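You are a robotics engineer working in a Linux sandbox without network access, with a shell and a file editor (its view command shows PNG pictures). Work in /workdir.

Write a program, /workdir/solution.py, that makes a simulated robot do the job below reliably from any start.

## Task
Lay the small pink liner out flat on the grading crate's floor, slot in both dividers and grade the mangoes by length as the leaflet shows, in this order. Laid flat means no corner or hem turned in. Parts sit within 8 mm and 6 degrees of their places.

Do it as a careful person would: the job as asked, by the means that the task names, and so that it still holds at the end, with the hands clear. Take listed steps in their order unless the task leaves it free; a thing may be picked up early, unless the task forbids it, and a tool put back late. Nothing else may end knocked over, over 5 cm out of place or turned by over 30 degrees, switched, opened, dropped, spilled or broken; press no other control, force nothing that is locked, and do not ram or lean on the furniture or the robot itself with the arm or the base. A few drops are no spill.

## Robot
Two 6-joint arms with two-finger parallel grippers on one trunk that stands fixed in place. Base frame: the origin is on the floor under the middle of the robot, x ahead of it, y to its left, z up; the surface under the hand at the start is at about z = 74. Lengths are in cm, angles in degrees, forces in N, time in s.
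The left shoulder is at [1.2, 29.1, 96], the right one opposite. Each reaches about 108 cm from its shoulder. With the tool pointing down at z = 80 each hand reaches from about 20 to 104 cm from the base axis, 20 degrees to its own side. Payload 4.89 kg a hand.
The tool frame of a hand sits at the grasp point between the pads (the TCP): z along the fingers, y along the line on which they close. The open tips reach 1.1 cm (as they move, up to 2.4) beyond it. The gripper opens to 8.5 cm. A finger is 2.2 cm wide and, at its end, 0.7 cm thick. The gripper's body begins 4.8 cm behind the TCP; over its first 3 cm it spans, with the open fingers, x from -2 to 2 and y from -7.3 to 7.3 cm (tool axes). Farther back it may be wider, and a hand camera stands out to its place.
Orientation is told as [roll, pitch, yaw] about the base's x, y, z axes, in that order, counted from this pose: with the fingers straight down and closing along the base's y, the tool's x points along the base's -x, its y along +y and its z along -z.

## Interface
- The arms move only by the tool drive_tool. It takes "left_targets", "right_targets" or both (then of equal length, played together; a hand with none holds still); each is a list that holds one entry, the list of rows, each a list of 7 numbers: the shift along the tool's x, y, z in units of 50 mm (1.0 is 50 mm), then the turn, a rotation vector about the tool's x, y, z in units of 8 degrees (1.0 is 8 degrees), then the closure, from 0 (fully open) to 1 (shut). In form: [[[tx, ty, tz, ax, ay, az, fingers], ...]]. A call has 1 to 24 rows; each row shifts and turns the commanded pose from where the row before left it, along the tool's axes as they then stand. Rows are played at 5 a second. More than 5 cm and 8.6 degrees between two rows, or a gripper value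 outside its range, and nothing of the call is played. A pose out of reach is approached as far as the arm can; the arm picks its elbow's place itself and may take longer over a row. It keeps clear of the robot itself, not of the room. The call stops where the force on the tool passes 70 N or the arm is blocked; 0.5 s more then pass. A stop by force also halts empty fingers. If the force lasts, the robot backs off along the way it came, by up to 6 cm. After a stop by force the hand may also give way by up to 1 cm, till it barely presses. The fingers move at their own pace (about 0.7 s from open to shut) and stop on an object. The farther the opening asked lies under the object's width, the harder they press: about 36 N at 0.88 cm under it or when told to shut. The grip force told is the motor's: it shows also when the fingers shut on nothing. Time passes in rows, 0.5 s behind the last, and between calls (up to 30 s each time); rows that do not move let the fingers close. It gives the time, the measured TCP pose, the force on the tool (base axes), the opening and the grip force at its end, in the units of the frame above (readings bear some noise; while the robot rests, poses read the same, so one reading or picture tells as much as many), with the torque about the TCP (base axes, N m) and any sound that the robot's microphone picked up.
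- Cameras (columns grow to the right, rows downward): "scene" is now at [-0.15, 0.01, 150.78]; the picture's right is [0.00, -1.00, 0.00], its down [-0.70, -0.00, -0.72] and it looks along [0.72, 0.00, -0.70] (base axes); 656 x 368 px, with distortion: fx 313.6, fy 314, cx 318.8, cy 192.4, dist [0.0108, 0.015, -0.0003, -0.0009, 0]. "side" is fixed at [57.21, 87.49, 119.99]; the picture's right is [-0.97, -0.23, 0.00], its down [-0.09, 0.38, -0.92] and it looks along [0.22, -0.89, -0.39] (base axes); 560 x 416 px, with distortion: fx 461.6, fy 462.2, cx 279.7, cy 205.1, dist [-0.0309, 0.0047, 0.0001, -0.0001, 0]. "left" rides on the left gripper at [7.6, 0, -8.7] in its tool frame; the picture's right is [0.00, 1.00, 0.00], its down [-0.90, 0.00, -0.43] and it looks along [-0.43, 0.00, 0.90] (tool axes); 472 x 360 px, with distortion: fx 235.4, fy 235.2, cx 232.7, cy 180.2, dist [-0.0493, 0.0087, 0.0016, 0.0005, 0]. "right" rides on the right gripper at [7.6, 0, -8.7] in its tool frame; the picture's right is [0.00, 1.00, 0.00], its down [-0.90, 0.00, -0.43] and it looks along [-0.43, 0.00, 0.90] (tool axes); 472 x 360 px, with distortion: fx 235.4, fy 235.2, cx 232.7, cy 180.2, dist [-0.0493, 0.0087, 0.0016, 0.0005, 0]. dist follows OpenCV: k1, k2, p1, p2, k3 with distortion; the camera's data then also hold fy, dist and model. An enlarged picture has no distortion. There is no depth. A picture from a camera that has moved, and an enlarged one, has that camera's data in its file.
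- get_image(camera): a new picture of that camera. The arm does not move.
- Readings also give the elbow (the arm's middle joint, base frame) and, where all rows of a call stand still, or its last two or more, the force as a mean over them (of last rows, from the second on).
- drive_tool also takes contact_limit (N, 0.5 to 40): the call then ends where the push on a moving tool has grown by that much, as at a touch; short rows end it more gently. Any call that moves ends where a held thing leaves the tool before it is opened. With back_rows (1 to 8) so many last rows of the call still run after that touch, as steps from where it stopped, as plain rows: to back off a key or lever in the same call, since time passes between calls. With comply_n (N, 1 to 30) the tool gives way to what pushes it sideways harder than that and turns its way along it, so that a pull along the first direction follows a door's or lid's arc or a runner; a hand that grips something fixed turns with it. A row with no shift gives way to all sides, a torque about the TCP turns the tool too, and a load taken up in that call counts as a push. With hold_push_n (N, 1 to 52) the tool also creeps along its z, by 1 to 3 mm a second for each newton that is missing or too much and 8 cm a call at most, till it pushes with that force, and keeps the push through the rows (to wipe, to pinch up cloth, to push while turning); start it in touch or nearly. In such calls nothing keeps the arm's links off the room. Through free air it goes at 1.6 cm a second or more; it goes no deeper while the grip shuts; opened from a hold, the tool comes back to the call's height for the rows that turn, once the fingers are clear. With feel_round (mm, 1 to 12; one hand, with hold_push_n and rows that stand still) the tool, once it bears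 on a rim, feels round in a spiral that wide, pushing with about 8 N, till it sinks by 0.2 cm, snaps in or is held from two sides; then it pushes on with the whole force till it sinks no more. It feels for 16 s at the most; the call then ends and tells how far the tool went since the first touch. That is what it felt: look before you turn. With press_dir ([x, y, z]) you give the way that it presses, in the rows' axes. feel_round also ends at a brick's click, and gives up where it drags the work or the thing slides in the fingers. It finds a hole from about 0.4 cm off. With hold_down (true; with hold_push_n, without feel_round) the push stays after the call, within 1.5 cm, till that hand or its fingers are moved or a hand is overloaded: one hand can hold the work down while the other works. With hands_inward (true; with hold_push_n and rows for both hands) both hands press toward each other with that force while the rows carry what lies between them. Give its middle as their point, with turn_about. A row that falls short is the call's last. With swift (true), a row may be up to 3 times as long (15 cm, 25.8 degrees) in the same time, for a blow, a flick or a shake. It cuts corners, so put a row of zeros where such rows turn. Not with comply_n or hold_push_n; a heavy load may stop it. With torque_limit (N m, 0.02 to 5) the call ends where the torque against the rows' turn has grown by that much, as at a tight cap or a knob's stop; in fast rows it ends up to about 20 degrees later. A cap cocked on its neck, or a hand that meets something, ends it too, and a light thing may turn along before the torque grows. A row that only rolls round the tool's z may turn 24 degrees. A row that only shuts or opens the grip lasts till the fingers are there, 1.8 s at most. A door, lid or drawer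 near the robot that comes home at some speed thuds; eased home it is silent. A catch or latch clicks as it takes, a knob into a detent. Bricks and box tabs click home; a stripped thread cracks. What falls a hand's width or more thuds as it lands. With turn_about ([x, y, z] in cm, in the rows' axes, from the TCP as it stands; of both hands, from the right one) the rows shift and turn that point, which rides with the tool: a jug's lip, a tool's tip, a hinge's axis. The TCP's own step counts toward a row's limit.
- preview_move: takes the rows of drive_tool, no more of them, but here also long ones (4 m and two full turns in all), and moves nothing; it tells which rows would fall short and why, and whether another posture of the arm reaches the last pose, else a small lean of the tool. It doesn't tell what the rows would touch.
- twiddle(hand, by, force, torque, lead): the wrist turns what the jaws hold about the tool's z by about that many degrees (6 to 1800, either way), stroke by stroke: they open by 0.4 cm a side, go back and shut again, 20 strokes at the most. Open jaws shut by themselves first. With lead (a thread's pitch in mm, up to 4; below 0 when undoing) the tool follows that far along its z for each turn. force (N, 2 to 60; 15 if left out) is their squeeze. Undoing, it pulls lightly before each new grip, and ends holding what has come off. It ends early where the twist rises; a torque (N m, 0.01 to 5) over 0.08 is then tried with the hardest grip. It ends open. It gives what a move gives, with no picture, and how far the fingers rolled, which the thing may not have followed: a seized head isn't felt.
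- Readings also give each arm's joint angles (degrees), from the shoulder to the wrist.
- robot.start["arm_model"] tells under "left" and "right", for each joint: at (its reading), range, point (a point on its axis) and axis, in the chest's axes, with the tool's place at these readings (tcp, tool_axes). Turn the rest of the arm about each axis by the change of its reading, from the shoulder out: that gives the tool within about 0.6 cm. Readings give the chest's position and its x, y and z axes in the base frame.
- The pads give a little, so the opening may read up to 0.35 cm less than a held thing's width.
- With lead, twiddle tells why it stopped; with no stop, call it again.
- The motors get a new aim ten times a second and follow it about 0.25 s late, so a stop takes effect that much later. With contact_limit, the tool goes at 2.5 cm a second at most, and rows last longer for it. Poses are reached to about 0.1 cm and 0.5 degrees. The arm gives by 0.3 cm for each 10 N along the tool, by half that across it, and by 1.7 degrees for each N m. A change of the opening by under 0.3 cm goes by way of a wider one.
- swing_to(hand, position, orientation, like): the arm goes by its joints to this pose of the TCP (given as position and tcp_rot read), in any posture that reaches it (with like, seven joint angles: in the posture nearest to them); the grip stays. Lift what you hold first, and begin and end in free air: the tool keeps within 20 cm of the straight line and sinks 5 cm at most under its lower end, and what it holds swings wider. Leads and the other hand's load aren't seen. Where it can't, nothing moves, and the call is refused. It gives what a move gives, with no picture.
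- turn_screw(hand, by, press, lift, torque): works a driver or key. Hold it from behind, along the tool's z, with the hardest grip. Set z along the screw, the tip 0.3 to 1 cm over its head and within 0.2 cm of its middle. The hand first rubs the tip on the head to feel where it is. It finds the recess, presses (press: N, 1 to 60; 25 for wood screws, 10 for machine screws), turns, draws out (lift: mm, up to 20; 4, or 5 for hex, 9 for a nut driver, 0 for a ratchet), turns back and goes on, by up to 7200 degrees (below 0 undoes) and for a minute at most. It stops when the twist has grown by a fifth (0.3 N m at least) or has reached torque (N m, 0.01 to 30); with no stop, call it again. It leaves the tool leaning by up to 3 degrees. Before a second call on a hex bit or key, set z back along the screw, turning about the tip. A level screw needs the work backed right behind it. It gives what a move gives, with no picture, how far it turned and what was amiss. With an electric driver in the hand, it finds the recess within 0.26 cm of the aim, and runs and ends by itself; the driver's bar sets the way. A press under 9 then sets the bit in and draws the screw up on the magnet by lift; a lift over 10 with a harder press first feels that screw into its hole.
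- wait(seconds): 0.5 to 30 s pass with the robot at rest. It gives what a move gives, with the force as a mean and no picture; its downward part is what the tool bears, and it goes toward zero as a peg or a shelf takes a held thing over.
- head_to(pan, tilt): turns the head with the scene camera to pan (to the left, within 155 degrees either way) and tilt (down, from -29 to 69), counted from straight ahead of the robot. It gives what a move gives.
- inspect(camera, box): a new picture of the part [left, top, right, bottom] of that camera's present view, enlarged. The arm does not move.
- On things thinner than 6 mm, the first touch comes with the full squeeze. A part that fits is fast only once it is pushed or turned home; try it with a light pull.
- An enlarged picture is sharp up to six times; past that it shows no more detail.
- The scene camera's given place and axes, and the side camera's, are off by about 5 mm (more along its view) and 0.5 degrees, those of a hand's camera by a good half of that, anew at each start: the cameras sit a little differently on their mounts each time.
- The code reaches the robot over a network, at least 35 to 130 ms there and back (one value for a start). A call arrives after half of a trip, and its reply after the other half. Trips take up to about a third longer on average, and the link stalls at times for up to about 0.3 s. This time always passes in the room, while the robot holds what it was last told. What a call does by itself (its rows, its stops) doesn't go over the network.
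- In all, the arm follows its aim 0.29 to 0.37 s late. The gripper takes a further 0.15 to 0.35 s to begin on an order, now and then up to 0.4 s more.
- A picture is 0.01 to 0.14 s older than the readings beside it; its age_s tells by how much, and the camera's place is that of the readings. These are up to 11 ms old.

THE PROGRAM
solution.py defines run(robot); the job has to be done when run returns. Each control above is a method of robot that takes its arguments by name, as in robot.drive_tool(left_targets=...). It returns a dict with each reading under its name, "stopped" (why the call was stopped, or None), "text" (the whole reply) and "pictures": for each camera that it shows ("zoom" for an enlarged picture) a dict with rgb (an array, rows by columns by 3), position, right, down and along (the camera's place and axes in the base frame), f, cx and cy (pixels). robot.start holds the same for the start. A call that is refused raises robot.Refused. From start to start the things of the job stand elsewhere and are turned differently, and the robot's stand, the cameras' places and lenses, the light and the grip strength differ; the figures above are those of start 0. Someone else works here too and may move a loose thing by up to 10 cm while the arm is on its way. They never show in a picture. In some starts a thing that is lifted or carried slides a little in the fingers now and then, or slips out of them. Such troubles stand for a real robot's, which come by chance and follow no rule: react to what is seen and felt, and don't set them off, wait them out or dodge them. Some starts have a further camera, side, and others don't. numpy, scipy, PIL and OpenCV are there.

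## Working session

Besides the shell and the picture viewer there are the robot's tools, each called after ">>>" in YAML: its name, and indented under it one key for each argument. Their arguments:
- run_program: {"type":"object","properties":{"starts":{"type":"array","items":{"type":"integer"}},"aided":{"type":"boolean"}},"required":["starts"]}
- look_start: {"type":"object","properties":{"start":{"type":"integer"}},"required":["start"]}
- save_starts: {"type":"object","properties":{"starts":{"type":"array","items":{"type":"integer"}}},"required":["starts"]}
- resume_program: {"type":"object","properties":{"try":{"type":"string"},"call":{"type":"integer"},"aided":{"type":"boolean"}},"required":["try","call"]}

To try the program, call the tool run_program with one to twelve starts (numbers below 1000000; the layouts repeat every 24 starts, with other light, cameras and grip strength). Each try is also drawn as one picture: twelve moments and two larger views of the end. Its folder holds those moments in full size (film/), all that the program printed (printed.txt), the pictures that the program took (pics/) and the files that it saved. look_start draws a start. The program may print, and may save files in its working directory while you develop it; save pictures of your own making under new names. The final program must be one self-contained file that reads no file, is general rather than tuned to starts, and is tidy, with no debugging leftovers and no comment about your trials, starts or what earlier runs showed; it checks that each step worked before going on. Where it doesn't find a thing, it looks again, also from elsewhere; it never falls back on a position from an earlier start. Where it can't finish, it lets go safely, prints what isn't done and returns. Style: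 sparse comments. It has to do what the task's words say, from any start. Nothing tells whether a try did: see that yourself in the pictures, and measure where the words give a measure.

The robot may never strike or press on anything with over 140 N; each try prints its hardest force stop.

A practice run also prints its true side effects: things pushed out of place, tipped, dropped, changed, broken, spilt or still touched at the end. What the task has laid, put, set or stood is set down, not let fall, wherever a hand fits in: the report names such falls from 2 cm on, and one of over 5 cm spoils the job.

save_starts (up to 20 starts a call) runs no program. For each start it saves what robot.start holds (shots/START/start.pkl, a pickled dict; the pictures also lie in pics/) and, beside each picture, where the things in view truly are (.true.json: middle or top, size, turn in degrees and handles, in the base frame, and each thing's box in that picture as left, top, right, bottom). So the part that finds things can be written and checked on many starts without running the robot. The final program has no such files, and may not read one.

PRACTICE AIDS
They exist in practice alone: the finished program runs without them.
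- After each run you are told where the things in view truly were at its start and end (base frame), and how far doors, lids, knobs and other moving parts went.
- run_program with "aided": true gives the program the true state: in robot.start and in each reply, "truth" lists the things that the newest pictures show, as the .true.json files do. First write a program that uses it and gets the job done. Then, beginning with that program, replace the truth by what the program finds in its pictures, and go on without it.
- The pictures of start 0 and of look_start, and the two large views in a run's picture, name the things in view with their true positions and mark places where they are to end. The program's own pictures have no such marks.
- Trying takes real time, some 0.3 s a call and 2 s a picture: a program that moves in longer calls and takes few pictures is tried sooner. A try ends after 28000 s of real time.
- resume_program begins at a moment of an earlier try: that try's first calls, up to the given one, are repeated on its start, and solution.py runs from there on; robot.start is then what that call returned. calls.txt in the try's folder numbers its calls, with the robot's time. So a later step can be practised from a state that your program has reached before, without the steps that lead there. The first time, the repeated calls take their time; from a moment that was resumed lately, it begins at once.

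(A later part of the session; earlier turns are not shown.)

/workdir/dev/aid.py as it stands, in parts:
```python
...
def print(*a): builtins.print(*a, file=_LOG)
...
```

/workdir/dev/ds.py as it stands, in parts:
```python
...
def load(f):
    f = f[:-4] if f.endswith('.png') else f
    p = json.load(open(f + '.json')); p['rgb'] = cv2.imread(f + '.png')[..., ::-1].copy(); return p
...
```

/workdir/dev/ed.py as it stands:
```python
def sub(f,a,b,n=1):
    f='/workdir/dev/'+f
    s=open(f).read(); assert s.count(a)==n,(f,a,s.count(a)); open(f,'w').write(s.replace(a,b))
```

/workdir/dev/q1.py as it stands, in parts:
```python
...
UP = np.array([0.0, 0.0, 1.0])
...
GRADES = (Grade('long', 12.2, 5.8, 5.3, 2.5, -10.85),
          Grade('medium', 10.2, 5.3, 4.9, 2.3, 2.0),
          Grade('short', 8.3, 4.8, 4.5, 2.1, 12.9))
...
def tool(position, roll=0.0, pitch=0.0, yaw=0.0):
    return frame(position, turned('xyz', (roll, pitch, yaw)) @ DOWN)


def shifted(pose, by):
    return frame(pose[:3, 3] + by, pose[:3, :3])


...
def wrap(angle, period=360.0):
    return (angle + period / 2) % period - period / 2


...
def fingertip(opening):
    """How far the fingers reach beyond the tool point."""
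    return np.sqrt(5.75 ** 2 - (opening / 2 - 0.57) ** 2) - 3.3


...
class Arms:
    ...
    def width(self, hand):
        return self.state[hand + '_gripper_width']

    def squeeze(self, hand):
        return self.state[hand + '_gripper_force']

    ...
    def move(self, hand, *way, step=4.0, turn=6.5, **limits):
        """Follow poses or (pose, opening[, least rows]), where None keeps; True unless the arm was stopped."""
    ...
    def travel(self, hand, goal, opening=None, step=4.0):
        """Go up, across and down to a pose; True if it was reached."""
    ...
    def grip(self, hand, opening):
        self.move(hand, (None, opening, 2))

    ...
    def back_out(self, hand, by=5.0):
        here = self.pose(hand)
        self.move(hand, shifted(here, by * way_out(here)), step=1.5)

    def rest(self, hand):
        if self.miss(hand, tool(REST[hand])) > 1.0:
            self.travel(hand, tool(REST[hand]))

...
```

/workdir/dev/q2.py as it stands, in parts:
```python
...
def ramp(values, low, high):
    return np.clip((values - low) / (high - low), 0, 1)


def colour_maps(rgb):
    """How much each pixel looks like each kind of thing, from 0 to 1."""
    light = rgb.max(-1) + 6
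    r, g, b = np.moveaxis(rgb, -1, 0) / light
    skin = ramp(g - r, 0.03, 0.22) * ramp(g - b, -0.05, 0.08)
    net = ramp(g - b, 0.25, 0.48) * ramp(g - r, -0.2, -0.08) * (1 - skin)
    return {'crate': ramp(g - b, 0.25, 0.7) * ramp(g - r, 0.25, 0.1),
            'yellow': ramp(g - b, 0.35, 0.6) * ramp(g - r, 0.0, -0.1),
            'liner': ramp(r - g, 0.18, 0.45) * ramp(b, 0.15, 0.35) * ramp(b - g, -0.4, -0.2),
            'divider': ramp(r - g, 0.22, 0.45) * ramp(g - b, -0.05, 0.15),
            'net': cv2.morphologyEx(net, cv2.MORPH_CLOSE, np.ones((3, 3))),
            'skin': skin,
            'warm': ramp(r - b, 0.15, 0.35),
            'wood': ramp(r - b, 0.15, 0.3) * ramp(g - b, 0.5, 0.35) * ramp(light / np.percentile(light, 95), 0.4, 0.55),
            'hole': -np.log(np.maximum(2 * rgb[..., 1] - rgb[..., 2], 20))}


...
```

```bash
cd /workdir/dev; python3 - <<'E'
from ed import sub
sub('q2.py',"ramp(g - b, 0.25, 0.7) * ramp(g - r, 0.25, 0.1)","ramp(g - b, 0.3, 0.55) * ramp(g - r, 0.25, 0.1)")
E
cd ..; sed -n '/CARRY/,$p' runs/034_start142/log.txt | grep -v 'fit look' | cut -c1-230
```

```text
  276 CARRY long (80.76 -53.66 76.5 -4.1) -> (86.76 2.84 77.3 -90.1) right -0.48 [ 0. 24. -0.] call 127
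  282   fit take_mango sup 0.55 seen 1.00 shift 0.08 turn 1.8
  286 c131 p29 touch take_mango left 0.07 F [0.1, -0.1, -0.5]
  290 c133 p29 grip_softly (True, 'w 5.32 of 5.8', 10.1)
  305 c138 p29 touch set_down left 0.22 F [1.2, 1.5, 3.6]
  312 c142 p30 see_mangoes lon<-0.07 7.76 1.7> e[-0.0 0.1 2 t5]
  323 c145 p31 see_mangoes lon(94 -44) e[0.0 -0.0 0 t6] med(83 -33) e[-0.1 -0.0 -1 t6] sho(98 -35) e[0.1 -0.0 2 t16] sho(81 -44) e[0.0 0.0 1 t16]
  323 CARRY long (93.78 -44.19 76.5 178.3) -> (71.56 2.88 77.3 -90.1) right -0.52 [-12.  20. 180.] call 145
  332   fit take_mango sup 0.56 seen 1.00 shift 0.15 turn -3.4
  336 c149 p32 touch take_mango left 0.09 F [0.4, 0.4, 0.2]
  339 c151 p32 grip_softly (True, 'w 5.46 of 5.8', 13.3)
  353 c155 p32 touch set_down left 0.18 F [-0.2, 0.3, 1.5]
  364 c160 p33 see_mangoes lon<-0.12 -7.69 0.5> e[0.0 -0.0 -1 t6] lon<-0.06 7.84 1.4> e[0.0 0.2 1 t5]
  370 c162 p34 see_mangoes lon(69 -34) e[0.0 -0.1 -0 t6] med(83 -33) e[-0.1 -0.0 0 t6] med(68 -43) e[-0.0 0.1 -1 t6]
  370 CARRY long (69.34 -33.85 76.5 -4.1) -> (93.73 -44.12 76.5 -4.1) right -0.73 [ 0. 16. -0.] call 162
  374   fit take_mango sup 0.53 seen 1.00 shift 0.02 turn 1.9
  378 c165 p35 touch take_mango left 0.15 F [-0.5, -0.1, 0.7]
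  382 c167 p35 grip_softly (True, 'w 5.41 of 5.8', 15.8)
  395 c172 p35 touch set_down left 0.17 F [0.8, 0.2, 2.0]
  406 c177 p36 see_mangoes lon(94 -44) e[0.1 -0.0 1 t6] med(83 -33) e[-0.1 -0.0 -1 t6] sho(98 -35) e[0.1 -0.0 3 t16] sho(81 -44) e[0.0 -0.0 1 t16]
  408 c179 p37 see_mangoes lon(94 -44) e[0.1 -0.0 1 t6] med(83 -33) e[-0.1 -0.0 -1 t6] sho(98 -35) e[0.1 -0.0 2 t16] sho(81 -44) e[0.0 -0.0 1 t16]
  408 CARRY long (93.61 -44.25 76.5 -5.4) -> (79.16 2.86 77.3 -90.1) right -0.31 [ 0.  0. -0.] call 179
  416   fit take_mango sup 0.55 seen 1.00 shift 0.01 turn -0.1
  420 c183 p38 touch take_mango left 0.11 F [-0.9, 0.5, 0.3]
  424 c185 p38 grip_softly (True, 'w 5.31 of 5.8', 9.7)
  438   ! right call 189 touch "stopped in row 4 (right hand): the force on the tool changed by as much as was asked; the commanded pose now   [79.14, 2.98, 78.43] [0.1, 0.1, 0.5]
  438 c189 p38 touch set_down left 0.24 F [0.1, 0.1, 0.5]
  443 c193 p39 see_mangoes lon<-0.14 -7.70 0.7> e[-0.0 -0.0 -0 t6] lon<-0.06 7.79 1.2> e[-0.0 0.2 2 t5] lon<-0.15 0.05 0.2> e[-0.0 0.0 0 t5]
  455 c196 p40 see_mangoes med(83 -33) e[-0.1 -0.0 1 t6] sho(81 -44) e[0.1 -0.0 1 t16]
  455 CARRY medium (82.90 -33.50 76.3 177.6) -> (71.54 -9.97 77.1 -90.1) right -0.45 [  0.  20. 180.] call 196
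  464   fit take_mango sup 0.56 seen 1.00 shift 0.07 turn -3.3
  468 c201 p41 touch take_mango left 0.16 F [0.5, 0.5, -0.5]
  472 c203 p41 grip_softly (True, 'w 4.89 of 5.3', 11.0)
  486   ! right call 207 touch "stopped in row 4 (right hand): the force on the tool changed by as much as was asked; the commanded pose now   [72.15, -9.92, 78.66] [-0.4, -0.3, 0.5]
  486 c207 p41 touch set_down left 0.26 F [-0.4, -0.3, 0.5]
  497 c212 p42 see_mangoes med<0.21 -7.48 -1.3> e[-0.0 -0.0 -1 t6]
  502 c214 p43 see_mangoes med(68 -43) e[0.0 -0.0 1 t6] sho(81 -44) e[-0.1 0.1 1 t16] sho(68 -56) e[0.0 -0.0 2 t16]
  502 CARRY medium (68.12 -43.35 76.3 1.8) -> (86.74 -10.01 77.1 -90.1) right -0.46 [ 0. 20. -0.] call 214
  504   fit take_mango sup 0.57 seen 1.00 shift 0.04 turn 1.7
  509 c217 p44 touch take_mango left 0.19 F [-0.2, 0.0, 0.2]
  512 c219 p44 grip_softly (True, 'w 4.95 of 5.3', 16.4)
  526   ! right call 223 touch "stopped in row 3 (right hand): the force on the tool changed by as much as was asked; the commanded pose now   [86.25, -10.05, 78.66] [0.1, 0.6, 0.7]
  526 c223 p44 touch set_down left 0.24 F [0.1, 0.6, 0.7]
  531 c227 p45 see_mangoes med<0.25 -7.48 -1.6> e[0.0 -0.0 -2 t6] med<0.48 7.20 1.6> e[0.1 0.1 1 t16]
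  531 CARRY medium (86.23 -10.48 77.1 -88.5) -> (86.74 -10.01 77.1 -90.1) right -0.47 [  0. -20. 180.] call 227
  541   fit take_mango sup 0.48 seen 1.00 shift 0.10 turn -0.1
  546 c231 p46 touch take_mango left 0.15 F [-0.3, -0.1, 0.6]
  549 c233 p46 grip_softly (True, 'w 4.95 of 5.3', 13.6)
  552 c235 p46 touch set_down left 0.17 F [-0.6, -1.0, 2.2]
  563 c240 p47 see_mangoes med<0.08 7.78 1.9> e[0.1 0.1 1 t18] med<0.25 -7.49 -1.3> e[0.0 -0.1 -1 t6]
  573 c243 p48 see_mangoes med(99 -54) e[0.1 -0.1 0 t6]
  573 CARRY medium (98.84 -53.77 76.3 -22.8) -> (79.14 -9.99 77.1 -90.1) right -0.35 [-6.  4. -0.] call 243
  582   fit take_mango sup 0.53 seen 1.00 shift 0.06 turn 0.2
  586 c247 p49 touch take_mango left 0.31 F [1.3, 0.2, 0.2]
  590 c249 p49 grip_softly (True, 'w 4.84 of 5.3', 11.4)
  605   ! right call 254 touch "stopped in row 4 (right hand): the force on the tool changed by as much as was asked; the commanded pose now   [79.01, -9.86, 78.4] [-0.6, -0.2, 0.3]
  605 c254 p49 touch set_down left 0.30 F [-0.6, -0.2, 0.3]
  610 c258 p50 see_mangoes med<0.08 7.80 1.7> e[0.1 0.1 1 t17] med<0.23 -7.47 -1.3> e[0.0 -0.0 -1 t6] med<-0.21 0.04 0.3> e[-0.0 0.1 0 t6]
  618 c261 p51 see_mangoes sho(81 -44) e[0.0 0.0 0 t16]
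  618 CARRY short (81.07 -44.24 76.1 -177.0) -> (71.51 -20.87 76.9 -90.1) right -0.44 [  0.  16. 180.] call 261
  622   fit take_mango sup 0.65 seen 1.00 shift 0.07 turn -0.6
  626 c265 p52 touch take_mango left 0.16 F [-1.0, -0.4, 0.8]
  630 c267 p52 grip_softly (True, 'w 4.43 of 4.8', 10.4)
  643   ! right call 271 touch "stopped in row 4 (right hand): the force on the tool changed by as much as was asked; the commanded pose now   [71.97, -20.93, 78.55] [0.0, -0.2, 0.4]
  643 c271 p52 touch set_down left 0.22 F [0.0, -0.2, 0.4]
  654 c276 p53 see_mangoes sho<-0.01 -7.52 -3.5> e[0.1 -0.0 -2 t14]
  659 c278 p54 see_mangoes sho(68 -56) e[-0.0 0.1 0 t16]
  659 CARRY short (67.94 -56.45 76.1 -173.7) -> (86.71 -20.91 76.9 -90.1) right -0.46 [  0. -20. 180.] call 278
  662   fit take_mango sup 0.60 seen 1.00 shift 0.09 turn 1.6
  666 c281 p55 touch take_mango left 0.14 F [-1.3, -0.1, 0.2]
  670 c283 p55 grip_softly (True, 'w 4.43 of 4.8', 12.4)
  684 c288 p55 touch set_down left 0.15 F [-0.5, 0.1, 0.6]
  695 c293 p56 see_mangoes sho<0.05 7.82 0.9> e[0.1 0.1 1 t17] sho<-0.02 -7.53 -3.7> e[0.1 -0.0 -2 t14]
  695 CARRY short (71.48 -20.86 76.9 -93.9) -> (71.51 -20.87 76.9 -90.1) right -0.46 [  0.  16. 180.] call 293
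  704   fit take_mango sup 0.56 seen 1.00 shift 0.10 turn 1.0
  709 c297 p57 touch take_mango left 0.07 F [-0.5, -0.2, -0.4]
  713 c299 p57 grip_softly (True, 'w 4.47 of 4.8', 13.9)
  715 c301 p57 touch set_down left 0.08 F [-0.9, -0.1, 2.7]
  726 c306 p58 see_mangoes sho<0.05 7.80 0.5> e[0.1 0.1 0 t17] sho<-0.00 -7.47 -1.9> e[0.1 0.0 -2 t14]
  737 c309 p59 see_mangoes sho(98 -35) e[0.1 0.0 0 t16]
  737 CARRY short (98.29 -35.17 76.1 13.3) -> (79.11 -20.89 76.9 -90.1) right -0.40 [-6.  0. -0.] call 309
  743   fit take_mango sup 0.54 seen 1.00 shift 0.10 turn 1.2
  747 c312 p60 touch take_mango left 0.21 F [-0.4, 0.3, -0.2]
  751 c314 p60 grip_softly (True, 'w 4.39 of 4.8', 9.3)
  766   ! right call 319 touch "stopped in row 4 (right hand): the force on the tool changed by as much as was asked; the commanded pose now   [79.19, -20.66, 78.68] [0.2, 0.1, 0.5]
  766 c319 p60 touch set_down left 0.31 F [0.2, 0.1, 0.5]
  772 c323 p61 see_mangoes sho<0.04 7.80 0.9> e[0.0 0.1 1 t17] sho<-0.00 -7.44 -1.2> e[0.1 0.1 -1 t14] sho<-0.10 0.24 -5.5> e[0.1 -0.0 -4 t14]
  772 CARRY short (79.25 -20.79 76.9 -95.7) -> (79.11 -20.89 76.9 -90.1) right -0.30 [  0.   0. 180.] call 323
  781   fit take_mango sup 0.47 seen 1.00 shift 0.13 turn 2.4
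  785 c327 p62 touch take_mango left 0.17 F [0.7, 0.7, 0.6]
  788 c329 p62 grip_softly (True, 'w 4.36 of 4.8', 6.1)
  791 c331 p62 touch set_down left 0.14 F [0.0, -0.1, 1.7]
  802 c336 p63 see_mangoes sho<0.04 7.79 0.4> e[0.0 0.1 0 t17] sho<-0.00 -7.45 -2.0> e[0.1 0.1 -2 t14] sho<0.25 -0.20 -0.7> e[0.1 0.0 -4 t17]
  805 c338 p64 see_mangoes lon<-0.14 -7.71 0.8> e[-0.0 -0.0 -0 t5] lon<-0.15 0.07 0.3> e[-0.0 0.0 0 t5] lon<-0.06 7.79 1.3> e[-0.0 0.0 1 t5]
  807 c340 p65 see_mangoes med<0.06 7.85 1.2> e[0.1 0.1 1 t17] med<0.24 -7.45 -1.1> e[0.0 -0.0 -1 t6] med<-0.24 0.20 0.9> e[-0.1 0.0 -0 t6]
  811 c343 p66 see_mangoes sho<0.04 7.77 1.5> e[0.0 0.1 1 t17] sho<0.00 -7.47 -2.1> e[0.1 0.0 -2 t14] sho<0.24 -0.21 -0.7> e[0.1 -0.0 -4 t17]
  815 END
```

```bash
cd /workdir; for r in runs/034_*; do echo $r $(grep grip_softly $r/log.txt | sed -E "s/.*'w ([0-9.]+) of ([0-9.]+)', ([0-9.]+).*/\2:\1\/\3/" | sort | tr '\n' ' '); done; tail -30 runs/034_start142/calls.txt | cut -c1-200
```

```text
runs/034_start123 4.8:4.47/10.5 4.8:4.47/10.9 4.8:4.49/12.9 5.3:4.85/7.7 5.3:4.93/9.0 5.3:4.98/11.0 5.3:4.99/11.0 5.3:5.00/11.3 5.3:5.03/12.3 5.8:5.37/8.8 5.8:5.38/9.1 5.8:5.39/9.8 5.8:5.44/10.9 5.8:5.52/11.7
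runs/034_start124 4.8:4.47/9.3 4.8:4.53/9.3 4.8:4.55/12.7 4.8:4.59/10.9 4.8:4.60/11.5 4.8:4.60/9.7 5.3:4.93/7.4 5.3:4.95/8.4 5.3:5.05/10.1 5.3:5.05/9.9 5.3:5.06/11.0 5.8:5.40/5.7 5.8:5.44/8.7 5.8:5.45/7.6 5.8:5.49/10.2
runs/034_start127
runs/034_start130 4.8:4.35/6.7 4.8:4.42/8.8 4.8:4.45/9.4 4.8:4.46/10.6 4.8:4.46/9.7 4.8:4.49/13.0 5.3:4.87/8.4 5.3:4.89/8.1 5.3:4.90/11.1 5.3:4.91/11.7 5.3:4.91/9.7 5.3:4.92/9.2 5.3:4.93/11.2 5.3:4.95/11.5 5.3:4.96/11.7 5.3:4.98/11.0 5.3:4.98/11.6 5.3:5.00/11.3 5.8:5.27/3.9 5.8:5.37/8.9 5.8:5.41/10.6 5.8:5.41/11.9 5.8:5.43/10.0 5.8:5.45/10.4 5.8:5.45/10.5 5.8:5.45/9.7 5.8:5.48/11.6
runs/034_start132 4.8:4.43/12.5 4.8:4.44/11.0 4.8:4.46/11.2 4.8:4.48/12.3 5.3:4.87/8.4 5.3:4.93/10.3 5.3:4.93/10.7 5.3:4.94/9.4 5.3:4.95/11.4 5.3:4.96/11.3 5.8:5.34/9.3 5.8:5.39/11.6 5.8:5.41/11.4 5.8:5.45/11.6
runs/034_start133 4.8:4.43/9.3 4.8:4.44/11.3 4.8:4.45/10.3 4.8:4.48/11.7 4.8:4.53/14.0 4.8:4.54/11.9 5.3:4.88/9.7 5.3:4.91/8.7 5.3:4.93/11.5 5.3:4.93/8.5 5.3:4.96/11.6 5.8:5.36/8.9 5.8:5.43/11.6 5.8:5.44/11.5
runs/034_start135 4.8:4.44/10.2 4.8:4.44/9.2 4.8:4.45/11.2 4.8:4.56/13.5 5.3:4.87/9.5 5.3:4.95/14.3 5.3:4.99/11.5 5.8:5.36/9.4 5.8:5.39/10.1 5.8:5.39/10.3 5.8:5.48/11.9
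runs/034_start136 4.8:4.39/12.8 4.8:4.41/10.9 4.8:4.42/11.6 4.8:4.47/13.2 5.3:4.83/10.9 5.3:4.83/7.3 5.3:4.88/9.4 5.3:4.89/11.2 5.3:4.90/10.8 5.8:5.33/11.3 5.8:5.37/10.9 5.8:5.40/10.7
runs/034_start138 4.8:4.43/9.3 4.8:4.44/10.0 4.8:4.45/8.8 4.8:4.45/9.3 4.8:4.47/11.2 5.3:4.87/9.0 5.3:4.93/8.7 5.3:4.95/10.6 5.3:4.98/10.7 5.3:4.98/10.9 5.3:5.00/14.1 5.8:5.35/8.3 5.8:5.37/9.8 5.8:5.46/10.5 5.8:5.46/9.8
runs/034_start139 4.8:4.40/8.3 4.8:4.44/9.2 4.8:4.48/10.8 4.8:4.48/11.7 4.8:4.51/11.0 5.3:4.92/9.7 5.3:4.99/10.4 5.3:5.01/12.0 5.8:5.36/9.1 5.8:5.43/9.0 5.8:5.45/10.1
runs/034_start140 4.8:4.38/6.7 4.8:4.43/7.9 4.8:4.45/7.9 4.8:4.51/8.7 4.8:4.54/10.4 5.3:4.92/8.3 5.3:5.02/9.6 5.3:5.04/10.0 5.8:5.37/6.5 5.8:5.38/6.5 5.8:5.45/7.9 5.8:5.46/9.3 5.8:5.49/9.8
runs/034_start142 4.8:4.36/6.1 4.8:4.39/9.3 4.8:4.43/10.4 4.8:4.43/12.4 4.8:4.47/13.9 5.3:4.84/11.4 5.3:4.89/11.0 5.3:4.95/13.6 5.3:4.95/16.4 5.8:5.31/9.7 5.8:5.32/10.1 5.8:5.41/15.8 5.8:5.46/13.3
316 757.4 s drive_tool
317 758.6 s drive_tool
318 764.1 s drive_tool
319 765.9 s drive_tool
320 767.6 s drive_tool
321 769.1 s drive_tool
322 771.5 s drive_tool
323 771.6 s get_image
324 778.7 s drive_tool
325 780.6 s drive_tool
326 780.7 s get_image
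327 785.1 s drive_tool
328 786.6 s drive_tool
329 788.2 s drive_tool
330 789.3 s drive_tool
331 790.6 s drive_tool
332 792.2 s drive_tool
333 793.7 s drive_tool
334 799.2 s drive_tool
335 801.8 s drive_tool
336 801.9 s get_image
337 804.6 s drive_tool
338 804.8 s get_image
339 807.2 s drive_tool
340 807.3 s get_image
341 809.6 s drive_tool
342 810.7 s drive_tool
343 810.9 s get_image
344 815.4 s drive_tool
345 815.5 s get_image
```

```bash
cd /workdir; python3 - <<'E'
import pickle
L=pickle.load(open('runs/034_start142/log.pkl','rb'))
for i in (0,51,53,56,58,61,63,67):
    print(i,[(t['name'],t['centre'],t['size'],t['tilt']) for t in L[i]['truth'] if 'short' in t['name']])
print(L[-1]['truth'][-1])
E
cat runs/034_start142/printed.txt; ls dev
```

```text
0 [('short netted mango', [98.2, -35.2, 76.1], [8.3, 4.8, 4.5], 16), ('short netted mango', [81.1, -44.2, 76.1], [8.3, 4.8, 4.5], 16), ('short netted mango', [67.9, -56.4, 76.1], [8.3, 4.8, 4.5], 16)]
51 [('short netted mango', [98.2, -35.2, 76.1], [8.3, 4.8, 4.5], 16), ('short netted mango', [81.1, -44.2, 76.1], [8.3, 4.8, 4.5], 16), ('short netted mango', [67.9, -56.4, 76.1], [8.3, 4.8, 4.5], 16)]
53 [('short netted mango', [98.2, -35.2, 76.1], [8.3, 4.8, 4.5], 16), ('short netted mango', [71.5, -20.8, 76.9], [8.3, 4.8, 4.5], 14), ('short netted mango', [67.9, -56.4, 76.1], [8.3, 4.8, 4.5], 16)]
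56 [('short netted mango', [98.2, -35.2, 76.1], [8.3, 4.8, 4.5], 16), ('short netted mango', [71.5, -20.8, 76.9], [8.3, 4.8, 4.5], 14), ('short netted mango', [86.7, -20.9, 76.9], [8.3, 4.8, 4.5], 17)]
58 [('short netted mango', [98.2, -35.2, 76.1], [8.3, 4.8, 4.5], 16), ('short netted mango', [71.5, -20.8, 76.9], [8.3, 4.8, 4.5], 14), ('short netted mango', [86.7, -20.9, 76.9], [8.3, 4.8, 4.5], 17)]
61 [('short netted mango', [79.3, -20.7, 76.9], [8.3, 4.8, 4.5], 14), ('short netted mango', [71.5, -20.8, 76.9], [8.3, 4.8, 4.5], 14), ('short netted mango', [86.7, -20.9, 76.9], [8.3, 4.8, 4.5], 17)]
63 [('short netted mango', [78.8, -21.0, 76.9], [8.3, 4.8, 4.5], 17), ('short netted mango', [71.5, -20.8, 76.9], [8.3, 4.8, 4.5], 14), ('short netted mango', [86.7, -20.9, 76.9], [8.3, 4.8, 4.5], 17)]
67 [('short netted mango', [78.8, -21.0, 76.9], [8.3, 4.8, 4.5], 17), ('short netted mango', [71.5, -20.8, 76.9], [8.3, 4.8, 4.5], 14), ('short netted mango', [86.7, -20.9, 76.9], [8.3, 4.8, 4.5], 17)]
{'name': 'short netted mango', 'centre': [86.7, -20.9, 76.9], 'size': [8.3, 4.8, 4.5], 'yaw': -90.0, 'tilt': 17, 'foot_top_z': [74.0, 79.9]}
aid.py
ba.py
base.py
build.sh
cal0_right.npy
dbg.py
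dry.py
ds.py
e1.py
e2.py
e3.py
ed.py
exp.py
g.py
g2.py
g3.py
g4.py
jumps.py
lg.py
m.png
m2.png
mg.pkl
mont.py
mounts.pkl
p1.py
p2a.py
p2b.py
p3.py
pr.sh
q1.py
q2.py
q3.py
score.py
sheet0.png
sheet1.png
sum.py
t_all.py
t_all2.py
t_bay.py
t_c.py
t_c2.py
t_cal.py
t_crate.py
t_div.py
t_dv.py
t_h.py
t_held.py
t_lin.py
t_lin2.py
t_look.py
t_mango.py
t_mango2.py
t_q.py
t_sc.py
t_shape.py
t_x.py
tr.py
util.py
vt.py
which.py
x1.py
```

```bash
cd /workdir; cat > solution.py <<'E'
def run(robot):
    r = robot.wait(seconds=0.5)
    print(r['right_gripper_width'], r['right_gripper_force'], r['right_force'])
E
sed -n '310,316p' runs/034_start142/calls.txt; head -3 runs/034_start142/calls.txt
```

```text
310 742.7 s drive_tool
311 742.9 s get_image
312 747.2 s drive_tool
313 748.8 s drive_tool
314 751.1 s drive_tool
315 752.3 s drive_tool
316 757.4 s drive_tool
1 3.3 s drive_tool
2 5.3 s drive_tool
3 6.5 s head_to
```

>>> resume_program:
  try: "034_start142"
  call: 323

```text
start 142: the program ran to its end; ended at 773 s after 1 calls; force stops 0; side effects: grade short0 broken; picture: runs/035_start142/film.png
truly, at the start (base frame, cm): small pink liner middle [80.0, 35.5, 74.1], its own corners [[63.9, 24.5, 74.0], [96.8, 25.7, 74.0], [96.1, 46.5, 74.0], [63.1, 45.4, 74.0]], 100% lying open; grading crate's floor top [79.0, -8.0, 74.8], turned -90.0 degrees; crate divider middle [79.4, 20.0, 79.1], turned -7.0 degrees; crate divider middle [78.9, 16.4, 79.1], turned -7.0 degrees; long netted mango middle [69.3, -33.8, 76.5], turned -4.0 degrees; long netted mango middle [93.8, -44.2, 76.5], turned 178.0 degrees; long netted mango middle [80.7, -53.6, 76.5], turned -5.0 degrees; medium netted mango middle [82.8, -33.5, 76.3], turned 177.0 degrees; medium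 netted mango middle [68.1, -43.3, 76.3], turned 1.0 degrees; medium netted mango middle [98.8, -53.7, 76.3], turned -23.0 degrees; short netted mango middle [98.2, -35.2, 76.1], turned 13.0 degrees; short netted mango middle [81.1, -44.2, 76.1], turned -177.0 degrees; short netted mango middle [67.9, -56.4, 76.1], turned -174.0 degrees; grading crate middle [79.0, -8.0, 79.5], turned -90.0 degrees; divider holder middle [79.1, 18.2, 75.1], turned -7.0 degrees
truly, at the end (base frame, cm): small pink liner middle [78.8, -7.9, 74.9], its own corners [[68.0, 8.4, 74.8], [68.7, -24.6, 74.8], [89.7, -24.1, 74.8], [88.8, 8.8, 74.8]], 100% lying open; grading crate's floor top [79.1, -8.0, 74.8], turned -90.0 degrees; crate divider middle [79.1, -4.0, 79.5], turned 0.0 degrees; crate divider middle [79.3, -15.8, 79.5], turned 0.0 degrees; long netted mango middle [79.1, 3.0, 77.3], turned -90.0 degrees; long netted mango middle [71.4, 3.0, 77.3], turned -89.0 degrees; long netted mango middle [86.8, 2.9, 77.3], turned -90.0 degrees; medium netted mango middle [71.6, -10.2, 77.1], turned -90.0 degrees; medium netted mango middle [86.8, -10.0, 77.2], turned -90.0 degrees; medium netted mango middle [79.2, -9.8, 77.1], turned -89.0 degrees; short netted mango middle [79.3, -20.7, 76.9], turned -92.0 degrees; short netted mango middle [71.5, -20.8, 76.9], turned -90.0 degrees; short netted mango middle [86.7, -20.9, 76.9], turned -90.0 degrees; grading crate middle [79.1, -8.0, 79.5], turned -90.0 degrees
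8.51 0.0 [-0.3, 0.1, -0.4]
```

>>> resume_program:
  try: "034_start142"
  call: 314

```text
start 142: the program ran to its end; ended at 752 s after 1 calls; force stops 0; side effects: grade short0 broken; grade short0 is still touched; picture: runs/036_start142/film.png
truly, at the start (base frame, cm): small pink liner middle [80.0, 35.5, 74.1], its own corners [[63.9, 24.5, 74.0], [96.8, 25.7, 74.0], [96.1, 46.5, 74.0], [63.1, 45.4, 74.0]], 100% lying open; grading crate's floor top [79.0, -8.0, 74.8], turned -90.0 degrees; crate divider middle [79.4, 20.0, 79.1], turned -7.0 degrees; crate divider middle [78.9, 16.4, 79.1], turned -7.0 degrees; long netted mango middle [69.3, -33.8, 76.5], turned -4.0 degrees; long netted mango middle [93.8, -44.2, 76.5], turned 178.0 degrees; long netted mango middle [80.7, -53.6, 76.5], turned -5.0 degrees; medium netted mango middle [82.8, -33.5, 76.3], turned 177.0 degrees; medium netted mango middle [68.1, -43.3, 76.3], turned 1.0 degrees; medium netted mango middle [98.8, -53.7, 76.3], turned -23.0 degrees; short netted mango middle [98.2, -35.2, 76.1], turned 13.0 degrees; short netted mango middle [81.1, -44.2, 76.1], turned -177.0 degrees; short netted mango middle [67.9, -56.4, 76.1], turned -174.0 degrees; grading crate middle [79.0, -8.0, 79.5], turned -90.0 degrees; divider holder middle [79.1, 18.2, 75.1], turned -7.0 degrees
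truly, at the end (base frame, cm): small pink liner middle [78.8, -7.9, 74.9], its own corners [[68.0, 8.4, 74.8], [68.7, -24.6, 74.8], [89.7, -24.1, 74.8], [88.8, 8.8, 74.8]], 100% lying open; grading crate's floor top [79.1, -8.0, 74.8], turned -90.0 degrees; crate divider middle [79.1, -4.0, 79.5], turned 0.0 degrees; crate divider middle [79.3, -15.8, 79.5], turned 0.0 degrees; long netted mango middle [79.1, 3.0, 77.3], turned -90.0 degrees; long netted mango middle [71.4, 3.0, 77.3], turned -89.0 degrees; long netted mango middle [86.8, 2.9, 77.3], turned -90.0 degrees; medium netted mango middle [71.6, -10.2, 77.1], turned -90.0 degrees; medium netted mango middle [86.7, -10.0, 77.2], turned -90.0 degrees; medium netted mango middle [79.2, -9.8, 77.1], turned -89.0 degrees; short netted mango middle [98.2, -35.4, 76.1], turned 12.0 degrees; short netted mango middle [71.5, -20.8, 76.9], turned -90.0 degrees; short netted mango middle [86.7, -20.9, 76.9], turned -90.0 degrees; grading crate middle [79.1, -8.0, 79.5], turned -90.0 degrees; grading leaflet middle [114.3, 1.7, 87.3], turned -91.0 degrees
4.35 9.7 [0.1, -0.3, 2.4]
```

>>> resume_program:
  try: "034_start142"
  call: 313

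```text
start 142: the program ran to its end; ended at 750 s after 1 calls; force stops 0; side effects: grade short0 is still touched; picture: runs/037_start142/film.png
truly, at the start (base frame, cm): small pink liner middle [80.0, 35.5, 74.1], its own corners [[63.9, 24.5, 74.0], [96.8, 25.7, 74.0], [96.1, 46.5, 74.0], [63.1, 45.4, 74.0]], 100% lying open; grading crate's floor top [79.0, -8.0, 74.8], turned -90.0 degrees; crate divider middle [79.4, 20.0, 79.1], turned -7.0 degrees; crate divider middle [78.9, 16.4, 79.1], turned -7.0 degrees; long netted mango middle [69.3, -33.8, 76.5], turned -4.0 degrees; long netted mango middle [93.8, -44.2, 76.5], turned 178.0 degrees; long netted mango middle [80.7, -53.6, 76.5], turned -5.0 degrees; medium netted mango middle [82.8, -33.5, 76.3], turned 177.0 degrees; medium netted mango middle [68.1, -43.3, 76.3], turned 1.0 degrees; medium netted mango middle [98.8, -53.7, 76.3], turned -23.0 degrees; short netted mango middle [98.2, -35.2, 76.1], turned 13.0 degrees; short netted mango middle [81.1, -44.2, 76.1], turned -177.0 degrees; short netted mango middle [67.9, -56.4, 76.1], turned -174.0 degrees; grading crate middle [79.0, -8.0, 79.5], turned -90.0 degrees; divider holder middle [79.1, 18.2, 75.1], turned -7.0 degrees
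truly, at the end (base frame, cm): small pink liner middle [78.8, -7.9, 74.9], its own corners [[68.0, 8.4, 74.8], [68.7, -24.6, 74.8], [89.7, -24.1, 74.8], [88.8, 8.8, 74.8]], 100% lying open; grading crate's floor top [79.1, -8.0, 74.8], turned -90.0 degrees; crate divider middle [79.1, -4.0, 79.5], turned 0.0 degrees; crate divider middle [79.3, -15.8, 79.5], turned 0.0 degrees; long netted mango middle [79.1, 3.0, 77.3], turned -90.0 degrees; long netted mango middle [71.4, 3.0, 77.3], turned -89.0 degrees; long netted mango middle [86.8, 2.9, 77.3], turned -90.0 degrees; medium netted mango middle [71.6, -10.2, 77.1], turned -90.0 degrees; medium netted mango middle [86.7, -10.0, 77.2], turned -90.0 degrees; medium netted mango middle [79.2, -9.8, 77.1], turned -89.0 degrees; short netted mango middle [98.2, -35.3, 76.1], turned 12.0 degrees; short netted mango middle [71.5, -20.8, 76.9], turned -90.0 degrees; short netted mango middle [86.7, -20.9, 76.9], turned -90.0 degrees; grading crate middle [79.1, -8.0, 79.5], turned -90.0 degrees; grading leaflet middle [114.3, 1.7, 87.3], turned -91.0 degrees
4.91 1.5 [0.2, -0.3, 0.3]
```

```bash
cd /workdir; cat > solution.py <<'E'
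def run(robot):
    def g(o, n=2):
        r = robot.drive_tool(right_targets=[[[0,0,0,0,0,0,1-o/8.54]]*n])
        return '%.2f:%.2f/%.1f' % (o, r['right_gripper_width'], r['right_gripper_force']), r['right_force']
    def w():
        r = robot.wait(seconds=1.0)
        return '%.2f/%.1f' % (r['right_gripper_width'], r['right_gripper_force'])
    for o in (4.55, 4.45, 4.35, 4.25, 4.15, 4.55):
        print(g(o), w(), g(4.9), w())
E
```

```text
(no output)
```

>>> resume_program:
  try: "034_start142"
  call: 313

```text
start 142: the program ran to its end; ended at 789 s after 24 calls; force stops 0; side effects: grade short0 broken; picture: runs/038_start142/film.png
truly, at the start (base frame, cm): small pink liner middle [80.0, 35.5, 74.1], its own corners [[63.9, 24.5, 74.0], [96.8, 25.7, 74.0], [96.1, 46.5, 74.0], [63.1, 45.4, 74.0]], 100% lying open; grading crate's floor top [79.0, -8.0, 74.8], turned -90.0 degrees; crate divider middle [79.4, 20.0, 79.1], turned -7.0 degrees; crate divider middle [78.9, 16.4, 79.1], turned -7.0 degrees; long netted mango middle [69.3, -33.8, 76.5], turned -4.0 degrees; long netted mango middle [93.8, -44.2, 76.5], turned 178.0 degrees; long netted mango middle [80.7, -53.6, 76.5], turned -5.0 degrees; medium netted mango middle [82.8, -33.5, 76.3], turned 177.0 degrees; medium netted mango middle [68.1, -43.3, 76.3], turned 1.0 degrees; medium netted mango middle [98.8, -53.7, 76.3], turned -23.0 degrees; short netted mango middle [98.2, -35.2, 76.1], turned 13.0 degrees; short netted mango middle [81.1, -44.2, 76.1], turned -177.0 degrees; short netted mango middle [67.9, -56.4, 76.1], turned -174.0 degrees; grading crate middle [79.0, -8.0, 79.5], turned -90.0 degrees; divider holder middle [79.1, 18.2, 75.1], turned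 -7.0 degrees
truly, at the end (base frame, cm): small pink liner middle [78.8, -7.9, 74.9], its own corners [[68.0, 8.4, 74.8], [68.7, -24.6, 74.8], [89.7, -24.1, 74.8], [88.8, 8.8, 74.8]], 100% lying open; grading crate's floor top [79.1, -8.0, 74.8], turned -90.0 degrees; crate divider middle [79.1, -4.0, 79.5], turned 0.0 degrees; crate divider middle [79.3, -15.8, 79.5], turned 0.0 degrees; long netted mango middle [79.1, 3.0, 77.3], turned -90.0 degrees; long netted mango middle [71.4, 3.0, 77.3], turned -89.0 degrees; long netted mango middle [86.8, 2.9, 77.3], turned -90.0 degrees; medium netted mango middle [71.6, -10.2, 77.1], turned -90.0 degrees; medium netted mango middle [86.7, -10.0, 77.2], turned -90.0 degrees; medium netted mango middle [79.2, -9.8, 77.1], turned -89.0 degrees; short netted mango middle [98.2, -35.4, 76.1], turned 12.0 degrees; short netted mango middle [71.5, -20.8, 76.9], turned -90.0 degrees; short netted mango middle [86.7, -20.9, 76.9], turned -90.0 degrees; grading crate middle [79.1, -8.0, 79.5], turned -90.0 degrees; grading leaflet middle [114.3, 1.7, 87.3], turned -91.0 degrees
('4.55:4.55/0.1', [0.7, -0.8, 0.0]) 4.55/0.1 ('4.90:4.88/0.1', [-1.1, 0.3, -0.1]) 4.88/0.0
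('4.45:4.49/0.1', [-0.4, 0.2, -0.3]) 4.49/0.1 ('4.90:4.87/0.0', [0.1, 0.0, -0.1]) 4.87/0.1
('4.35:4.41/0.8', [0.3, -0.3, 0.5]) 4.41/0.9 ('4.90:4.91/0.0', [0.4, 0.2, -0.4]) 4.91/0.1
('4.25:4.31/2.9', [-0.3, 0.7, -0.1]) 4.31/2.9 ('4.90:4.89/0.0', [-0.1, -0.4, 0.2]) 4.89/0.1
('4.15:4.24/4.9', [0.3, -0.2, 0.7]) 4.24/5.1 ('4.90:4.86/0.2', [0.3, 0.0, -0.3]) 4.86/0.0
('4.55:4.61/0.2', [0.1, 0.3, -0.7]) 4.61/0.1 ('4.90:4.86/0.0', [1.0, -1.0, 0.7]) 4.86/0.1
```

```bash
cd /workdir; cat > solution.py <<'E'
def run(robot):
    def g(o, n=2):
        r = robot.drive_tool(right_targets=[[[0,0,0,0,0,0,1-o/8.54]]*n])
        return '%.2f:%.2f/%.1f' % (o, r['right_gripper_width'], r['right_gripper_force'])
    for via, o in ((None, 4.4), (None, 4.3), (None, 4.15), (None, 4.4), (5.3, 4.4), (5.3, 4.3), (5.3, 4.15), (None, 4.4), (5.1, 4.3), (5.1, 4.15), (None, 4.4), (4.9, 4.4), (None, 4.4), (4.9, 4.15), (None, 4.4)):
        print(via and g(via), g(o), g(5.8))
E
```

```text
(no output)
```

>>> resume_program:
  try: "034_start142"
  call: 312

```text
start 142: the program ran to its end; ended at 810 s after 37 calls; force stops 0; side effects: grade short0 broken; picture: runs/039_start142/film.png
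truly, at the start (base frame, cm): small pink liner middle [80.0, 35.5, 74.1], its own corners [[63.9, 24.5, 74.0], [96.8, 25.7, 74.0], [96.1, 46.5, 74.0], [63.1, 45.4, 74.0]], 100% lying open; grading crate's floor top [79.0, -8.0, 74.8], turned -90.0 degrees; crate divider middle [79.4, 20.0, 79.1], turned -7.0 degrees; crate divider middle [78.9, 16.4, 79.1], turned -7.0 degrees; long netted mango middle [69.3, -33.8, 76.5], turned -4.0 degrees; long netted mango middle [93.8, -44.2, 76.5], turned 178.0 degrees; long netted mango middle [80.7, -53.6, 76.5], turned -5.0 degrees; medium netted mango middle [82.8, -33.5, 76.3], turned 177.0 degrees; medium netted mango middle [68.1, -43.3, 76.3], turned 1.0 degrees; medium netted mango middle [98.8, -53.7, 76.3], turned -23.0 degrees; short netted mango middle [98.2, -35.2, 76.1], turned 13.0 degrees; short netted mango middle [81.1, -44.2, 76.1], turned -177.0 degrees; short netted mango middle [67.9, -56.4, 76.1], turned -174.0 degrees; grading crate middle [79.0, -8.0, 79.5], turned -90.0 degrees; divider holder middle [79.1, 18.2, 75.1], turned -7.0 degrees
truly, at the end (base frame, cm): small pink liner middle [78.8, -7.9, 74.9], its own corners [[68.0, 8.4, 74.8], [68.7, -24.6, 74.8], [89.7, -24.1, 74.8], [88.8, 8.8, 74.8]], 100% lying open; grading crate's floor top [79.1, -8.0, 74.8], turned -90.0 degrees; crate divider middle [79.1, -4.0, 79.5], turned 0.0 degrees; crate divider middle [79.3, -15.8, 79.5], turned 0.0 degrees; long netted mango middle [79.1, 3.0, 77.3], turned -90.0 degrees; long netted mango middle [71.4, 3.0, 77.3], turned -89.0 degrees; long netted mango middle [86.8, 2.9, 77.3], turned -90.0 degrees; medium netted mango middle [71.6, -10.2, 77.1], turned -90.0 degrees; medium netted mango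 middle [86.7, -10.0, 77.2], turned -90.0 degrees; medium netted mango middle [79.2, -9.8, 77.1], turned -89.0 degrees; short netted mango middle [98.2, -35.3, 76.1], turned 11.0 degrees; short netted mango middle [71.5, -20.8, 76.9], turned -90.0 degrees; short netted mango middle [86.7, -20.9, 76.9], turned -90.0 degrees; grading crate middle [79.1, -8.0, 79.5], turned -90.0 degrees; grading leaflet middle [114.3, 1.7, 87.3], turned -91.0 degrees
None 4.40:4.62/6.7 5.80:5.77/0.1
None 4.30:4.57/10.3 5.80:5.78/0.0
None 4.15:4.38/11.7 5.80:5.85/0.1
None 4.40:4.47/6.8 5.80:5.79/0.1
5.30:5.34/0.2 4.40:4.54/5.4 5.80:5.77/0.0
5.30:5.30/0.0 4.30:4.47/6.3 5.80:5.85/0.0
5.30:5.35/0.2 4.15:4.40/10.9 5.80:5.85/0.0
None 4.40:4.39/0.1 5.80:5.79/0.0
5.10:5.09/0.0 4.30:4.34/0.7 5.80:5.78/0.0
5.10:5.13/0.0 4.15:4.25/3.6 5.80:5.81/0.0
None 4.40:4.40/0.0 5.80:5.83/0.1
4.90:4.86/0.1 4.40:4.41/0.0 5.80:5.78/0.1
None 4.40:4.38/0.2 5.80:5.79/0.2
4.90:4.88/0.1 4.15:4.26/3.6 5.80:5.81/0.0
None 4.40:4.38/0.0 5.80:5.81/0.1
```

```bash
cd /workdir; cat dev/exp.py | head -70; ls -t runs | head -8; grep -n 'call' runs/034_start142/log.txt | head -3; grep -n "slot_filled" runs/034_start142/log.txt | tail -2
```

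```text
def G(w): return float(np.clip(1 - w / 8.54, 0, 1))
def show(b, tag, cam='scene'):
    r = b.r.get_image(camera=cam)
    for t in truth(r, 'small pink liner'):
        print(tag, ' '.join('%.1f' % v for v in b.last['left_position']), '|', ' , '.join(' '.join('%.1f' % v for v in c) for c in t['own_corners']), '|', t['top_z'], t['lies_open'], 'REACH' if 'reach' in b.last['text'] else '', (b.last['stopped'] or '')[:20])
        return np.array(t['own_corners'])

def run(robot):
    b = Bot(robot)
    s = which(robot)
    tilt = 46
    zt, carry, z0, rel = {0: (77.5, 46, 75.1, 0), 20: (76.8, 46, 75.1, 1), 23: (77.5, 60, 75.1, 1), 10: (76.8, 60, 75.1, 0), 15: (76.0, 52, 75.1, 0), 18: (77.0, 55, 75.8, 1)}[s]
    c = np.array([80, 40.5]); R = rot(0, 0, 0)
    b.go(left=[([76, 40.5, 90], R, G(8.5)), ([76, 40.5, 77], R)], right=[([55, -45, 105], rot())])
    b.go(step=0.5, left=[([76, 40.5, 74], R)], contact_limit=2)
    r = b.go(step=1.0, left=[(None, None, None, 2), (b.pose('left')[0] + [-10.5, 0, 0], None)], hold_push_n=3)
    b.go(left=[(b.pose('left')[0] + [0, 0, 10], None)])
    e = np.array([53.1, 40.0])
    R = rot(-tilt, 0, 92)
    p = np.array([e[0], e[1], 0])
    r = b.go(left=[(p + [2, 0, 86], rot(-25, 0, 92), G(7)), (p + [0.2, 0, 80], R), (p + [0.2, 0, z0], R)])
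    x0 = 4 - (z0 - 75.1)
    r = b.go(step=1, left=[(p + [x0, 0, z0], R)])
    r = b.go(left=[(p + [x0 - 2.3 * t, 0, z0 + (zt - z0) * t], R, G(7 * (1 - t))) for t in np.linspace(0.1, 1, 10)] + [(None, None, 1, 3)]); show(b, 'shut', 'left')
    if r['left_gripper_width'] < 0.07: return
    r = b.go(step=2, left=[(p + [4, 0, 86], R), (p + [10, 0, 98], rot(-(tilt + carry) / 2, 0, 92))]); show(b, 'lift')
    r = b.go(step=2, left=[([p[0] + 14, p[1], 118], rot(-carry, 0, 92))])
    R = rot(-carry, 0, 0)
    r = b.go(step=2, turn=4, left=[([79, 8, 118], R), (None, None, None, 5)]); K = show(b, 'over', 'left')
    off = (K[1] + K[2]) / 2 - b.pose('left')[0]
    q = np.array([79, -3 - 15.5, 75.8]) - off
    r = b.go(step=1.5, left=[(q + [0, 1, 10], R), (q, R)]); show(b, 'touch', 'left')
    f = np.array([79, -3 + 12.7, 87.0])
    for t in (0.5, 1):
        m = q + (f - q) * [1, 1 - (1 - t) ** 1.4, t]
        r = b.go(step=1, left=[(m, rot(-(carry + (46 - carry) * t), 0, 0))]); show(b, f'lay {t}', 'left')
    r = b.go(left=[(None, None, G(1.5), 3)])
    p, R = b.pose('left')
    if rel:
        r = b.go(step=1, turn=4, left=[(p + [0, 1.2, 0.8], rot(-5, 0, 0))]); show(b, 'pivot', 'left')
    r = b.go(step=1, left=[(b.pose('left')[0] - 6 * b.pose('left')[1][:, 2], None)])
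    r = b.go(left=[([72, -3, 100], rot())]); show(b, 'end', 'left')
039_start142
038_start142
037_start142
036_start142
035_start142
034_start130
034_start132
034_start133
13:   54   ! left call 29 touch "stopped in row 20 (left hand): the force on the tool changed by as much as was asked; the commanded pose now   [80.09, 35.44, 75.19] [0.2, -0.5, 0.5]
21:  130   ! right call 57 touch "stopped in row 19 (right hand): the force on the tool changed by as much as was asked; the commanded pose now  [79.43, -8.67, 75.97] [-0.9, 0.0, 1.4]
52:  276 CARRY long (80.76 -53.66 76.5 -4.1) -> (86.76 2.84 77.3 -90.1) right -0.48 [ 0. 24. -0.] call 127
45:  234 c109 p22 slot_filled (True, '(79.05 -4.14 79.5 -0.1) err[-0.25 -0.04 0.05 -0.1] cra t0')
46:  234 c109 p22 slot_filled (True, '(79.02 -15.89 79.5 -0.1) err[-0.28 -0.09 0.05 -0.1] cra t0')
```

```bash
cd /workdir; cat > dev/x2.py <<'E'

def run(robot):
    a = Arms(robot)
    T = [t for t in robot.get_image(camera='scene')['truth'] if 'mango' in t['name']]
    a.rest('left')
    def g(o):
        a.grip('right', o)
        return '%.2f/%.1f' % (a.width('right'), a.squeeze('right'))
    for k, t in enumerate(T):
        gr = [g_ for g_ in GRADES if t['name'].startswith(g_.name)][0]
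        W = gr.width - (0 if gr.name == 'short' else 0.13)
        P = tool(np.array(t['centre']) + (0, 0, fingertip(gr.width - 0.3) - 1.4), yaw=wrap(t['yaw'], 180))
        if not a.travel('right', shifted(P, 8 * UP), gr.width + 1): print('no'); continue
        a.move('right', P, step=1)
        out = []
        for i in range(6):
            out.append(g(W - 0.4)); g(gr.width + (1.0 if i % 2 else 0.5))
        print(gr.name, 'direct', *out); out = []
        for i in range(4):
            out.append(g(W - 0.05) + '>' + g(W - 0.4)); g(gr.width + 0.5)
        print('   contact', *out); out = []
        for i in range(2):
            out.append(g(W - 0.4)); g(gr.width + 0.5)
        print('   direct', *out)
        a.back_out('right')
E
cat dev/q1.py dev/x2.py > solution.py
```

```text
(no output)
```

>>> run_program:
  starts: [142]
  aided: true

```text
start 142: the program ran to its end; ended at 379 s after 228 calls; force stops 2, the hardest at 82 N; side effects: grade long1 broken; grade long2 broken; grade medium1 broken; grade short1 broken; grade short2 broken; picture: runs/040_start142/film.png
truly, at the start (base frame, cm): small pink liner middle [80.0, 35.5, 74.1], its own corners [[63.9, 24.5, 74.0], [96.8, 25.7, 74.0], [96.1, 46.5, 74.0], [63.1, 45.4, 74.0]], 100% lying open; grading crate's floor top [79.0, -8.0, 74.8], turned -90.0 degrees; crate divider middle [79.4, 20.0, 79.1], turned -7.0 degrees; crate divider middle [78.9, 16.4, 79.1], turned -7.0 degrees; long netted mango middle [69.3, -33.8, 76.5], turned -4.0 degrees; long netted mango middle [93.8, -44.2, 76.5], turned 178.0 degrees; long netted mango middle [80.7, -53.6, 76.5], turned -5.0 degrees; medium netted mango middle [82.8, -33.5, 76.3], turned 177.0 degrees; medium netted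 mango middle [68.1, -43.3, 76.3], turned 1.0 degrees; medium netted mango middle [98.8, -53.7, 76.3], turned -23.0 degrees; short netted mango middle [98.2, -35.2, 76.1], turned 13.0 degrees; short netted mango middle [81.1, -44.2, 76.1], turned -177.0 degrees; short netted mango middle [67.9, -56.4, 76.1], turned -174.0 degrees; grading crate middle [79.0, -8.0, 79.5], turned -90.0 degrees; divider holder middle [79.1, 18.2, 75.1], turned -7.0 degrees
truly, at the end (base frame, cm): small pink liner middle [80.0, 35.5, 74.1], its own corners [[63.9, 24.5, 74.0], [96.8, 25.7, 74.0], [96.1, 46.5, 74.0], [63.1, 45.4, 74.0]], 100% lying open; grading crate's floor top [79.1, -7.3, 74.8], turned -90.0 degrees; crate divider middle [79.4, 20.0, 79.1], turned -7.0 degrees; crate divider middle [78.9, 16.4, 79.1], turned -7.0 degrees; long netted mango middle [69.3, -33.8, 76.5], turned -4.0 degrees; long netted mango middle [93.8, -44.0, 76.5], turned 178.0 degrees; long netted mango middle [80.7, -53.5, 76.5], turned -4.0 degrees; medium netted mango middle [82.8, -33.5, 76.3], turned 177.0 degrees; medium netted mango middle [68.0, -43.3, 76.3], turned 1.0 degrees; medium netted mango middle [98.8, -53.7, 76.3], turned -23.0 degrees; short netted mango middle [98.2, -35.2, 76.1], turned 13.0 degrees; short netted mango middle [81.2, -44.0, 76.1], turned -177.0 degrees; short netted mango middle [67.9, -56.2, 76.1], turned -174.0 degrees
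long direct 5.32/0.0 5.32/0.0 5.31/0.0 5.32/0.0 5.32/0.0 5.32/0.1
   contact 5.61/0.0>5.31/0.0 5.60/0.2>5.21/0.1 5.61/0.2>5.18/0.1 5.59/0.1>5.19/0.1
   direct 5.19/0.0 5.19/0.0
long direct 5.38/6.1 5.31/2.9 5.26/4.5 5.32/3.0 5.24/3.8 5.31/2.5
   contact 5.57/0.0>6.44/0.0 5.62/0.0>5.31/0.9 5.64/0.0>5.28/0.6 5.63/0.0>5.33/0.3
   direct 5.34/0.1 5.32/0.1
long direct 5.32/0.0 5.33/0.1 5.34/0.1 5.33/0.1 5.32/0.0 5.34/0.1
   contact 5.60/0.0>5.30/0.0 5.60/0.0>5.33/0.0 5.57/0.0>5.34/0.0 5.59/0.1>5.34/0.1
   direct 5.30/0.0 5.31/0.1
medium direct 4.74/0.0 4.76/0.0 4.79/0.0 4.74/0.1 4.74/0.1 4.78/0.1
   contact 5.13/0.1>4.75/0.1 5.15/0.0>4.76/0.0 5.16/0.0>4.76/0.0 5.18/0.0>4.77/0.1
   direct 4.75/0.1 4.75/0.0
medium direct 4.97/6.3 4.96/7.0 4.94/8.6 4.96/6.0 4.97/7.6 4.83/2.0
   contact 5.10/0.0>4.40/20.5 5.17/0.0>4.78/0.9 5.08/0.0>4.78/0.2 5.11/0.1>4.80/0.6
   direct 4.80/0.1 4.78/0.3
no
no
short direct 4.62/8.4 4.58/7.5 4.65/8.2 4.63/7.9 4.61/10.2 4.66/10.7
   contact 4.78/2.8>4.58/9.0 4.75/0.2>4.56/5.0 4.66/0.0>4.46/5.6 4.79/0.0>4.23/30.0
   direct 4.42/1.1 4.43/0.5
short direct 4.39/0.1 4.41/0.2 4.41/0.1 4.40/0.0 4.41/0.1 4.38/0.1
   contact 4.69/0.0>4.38/0.0 4.68/0.0>4.38/0.0 4.67/0.1>4.42/0.0 4.69/0.1>4.42/0.0
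   direct 4.39/0.1 4.41/0.2
```

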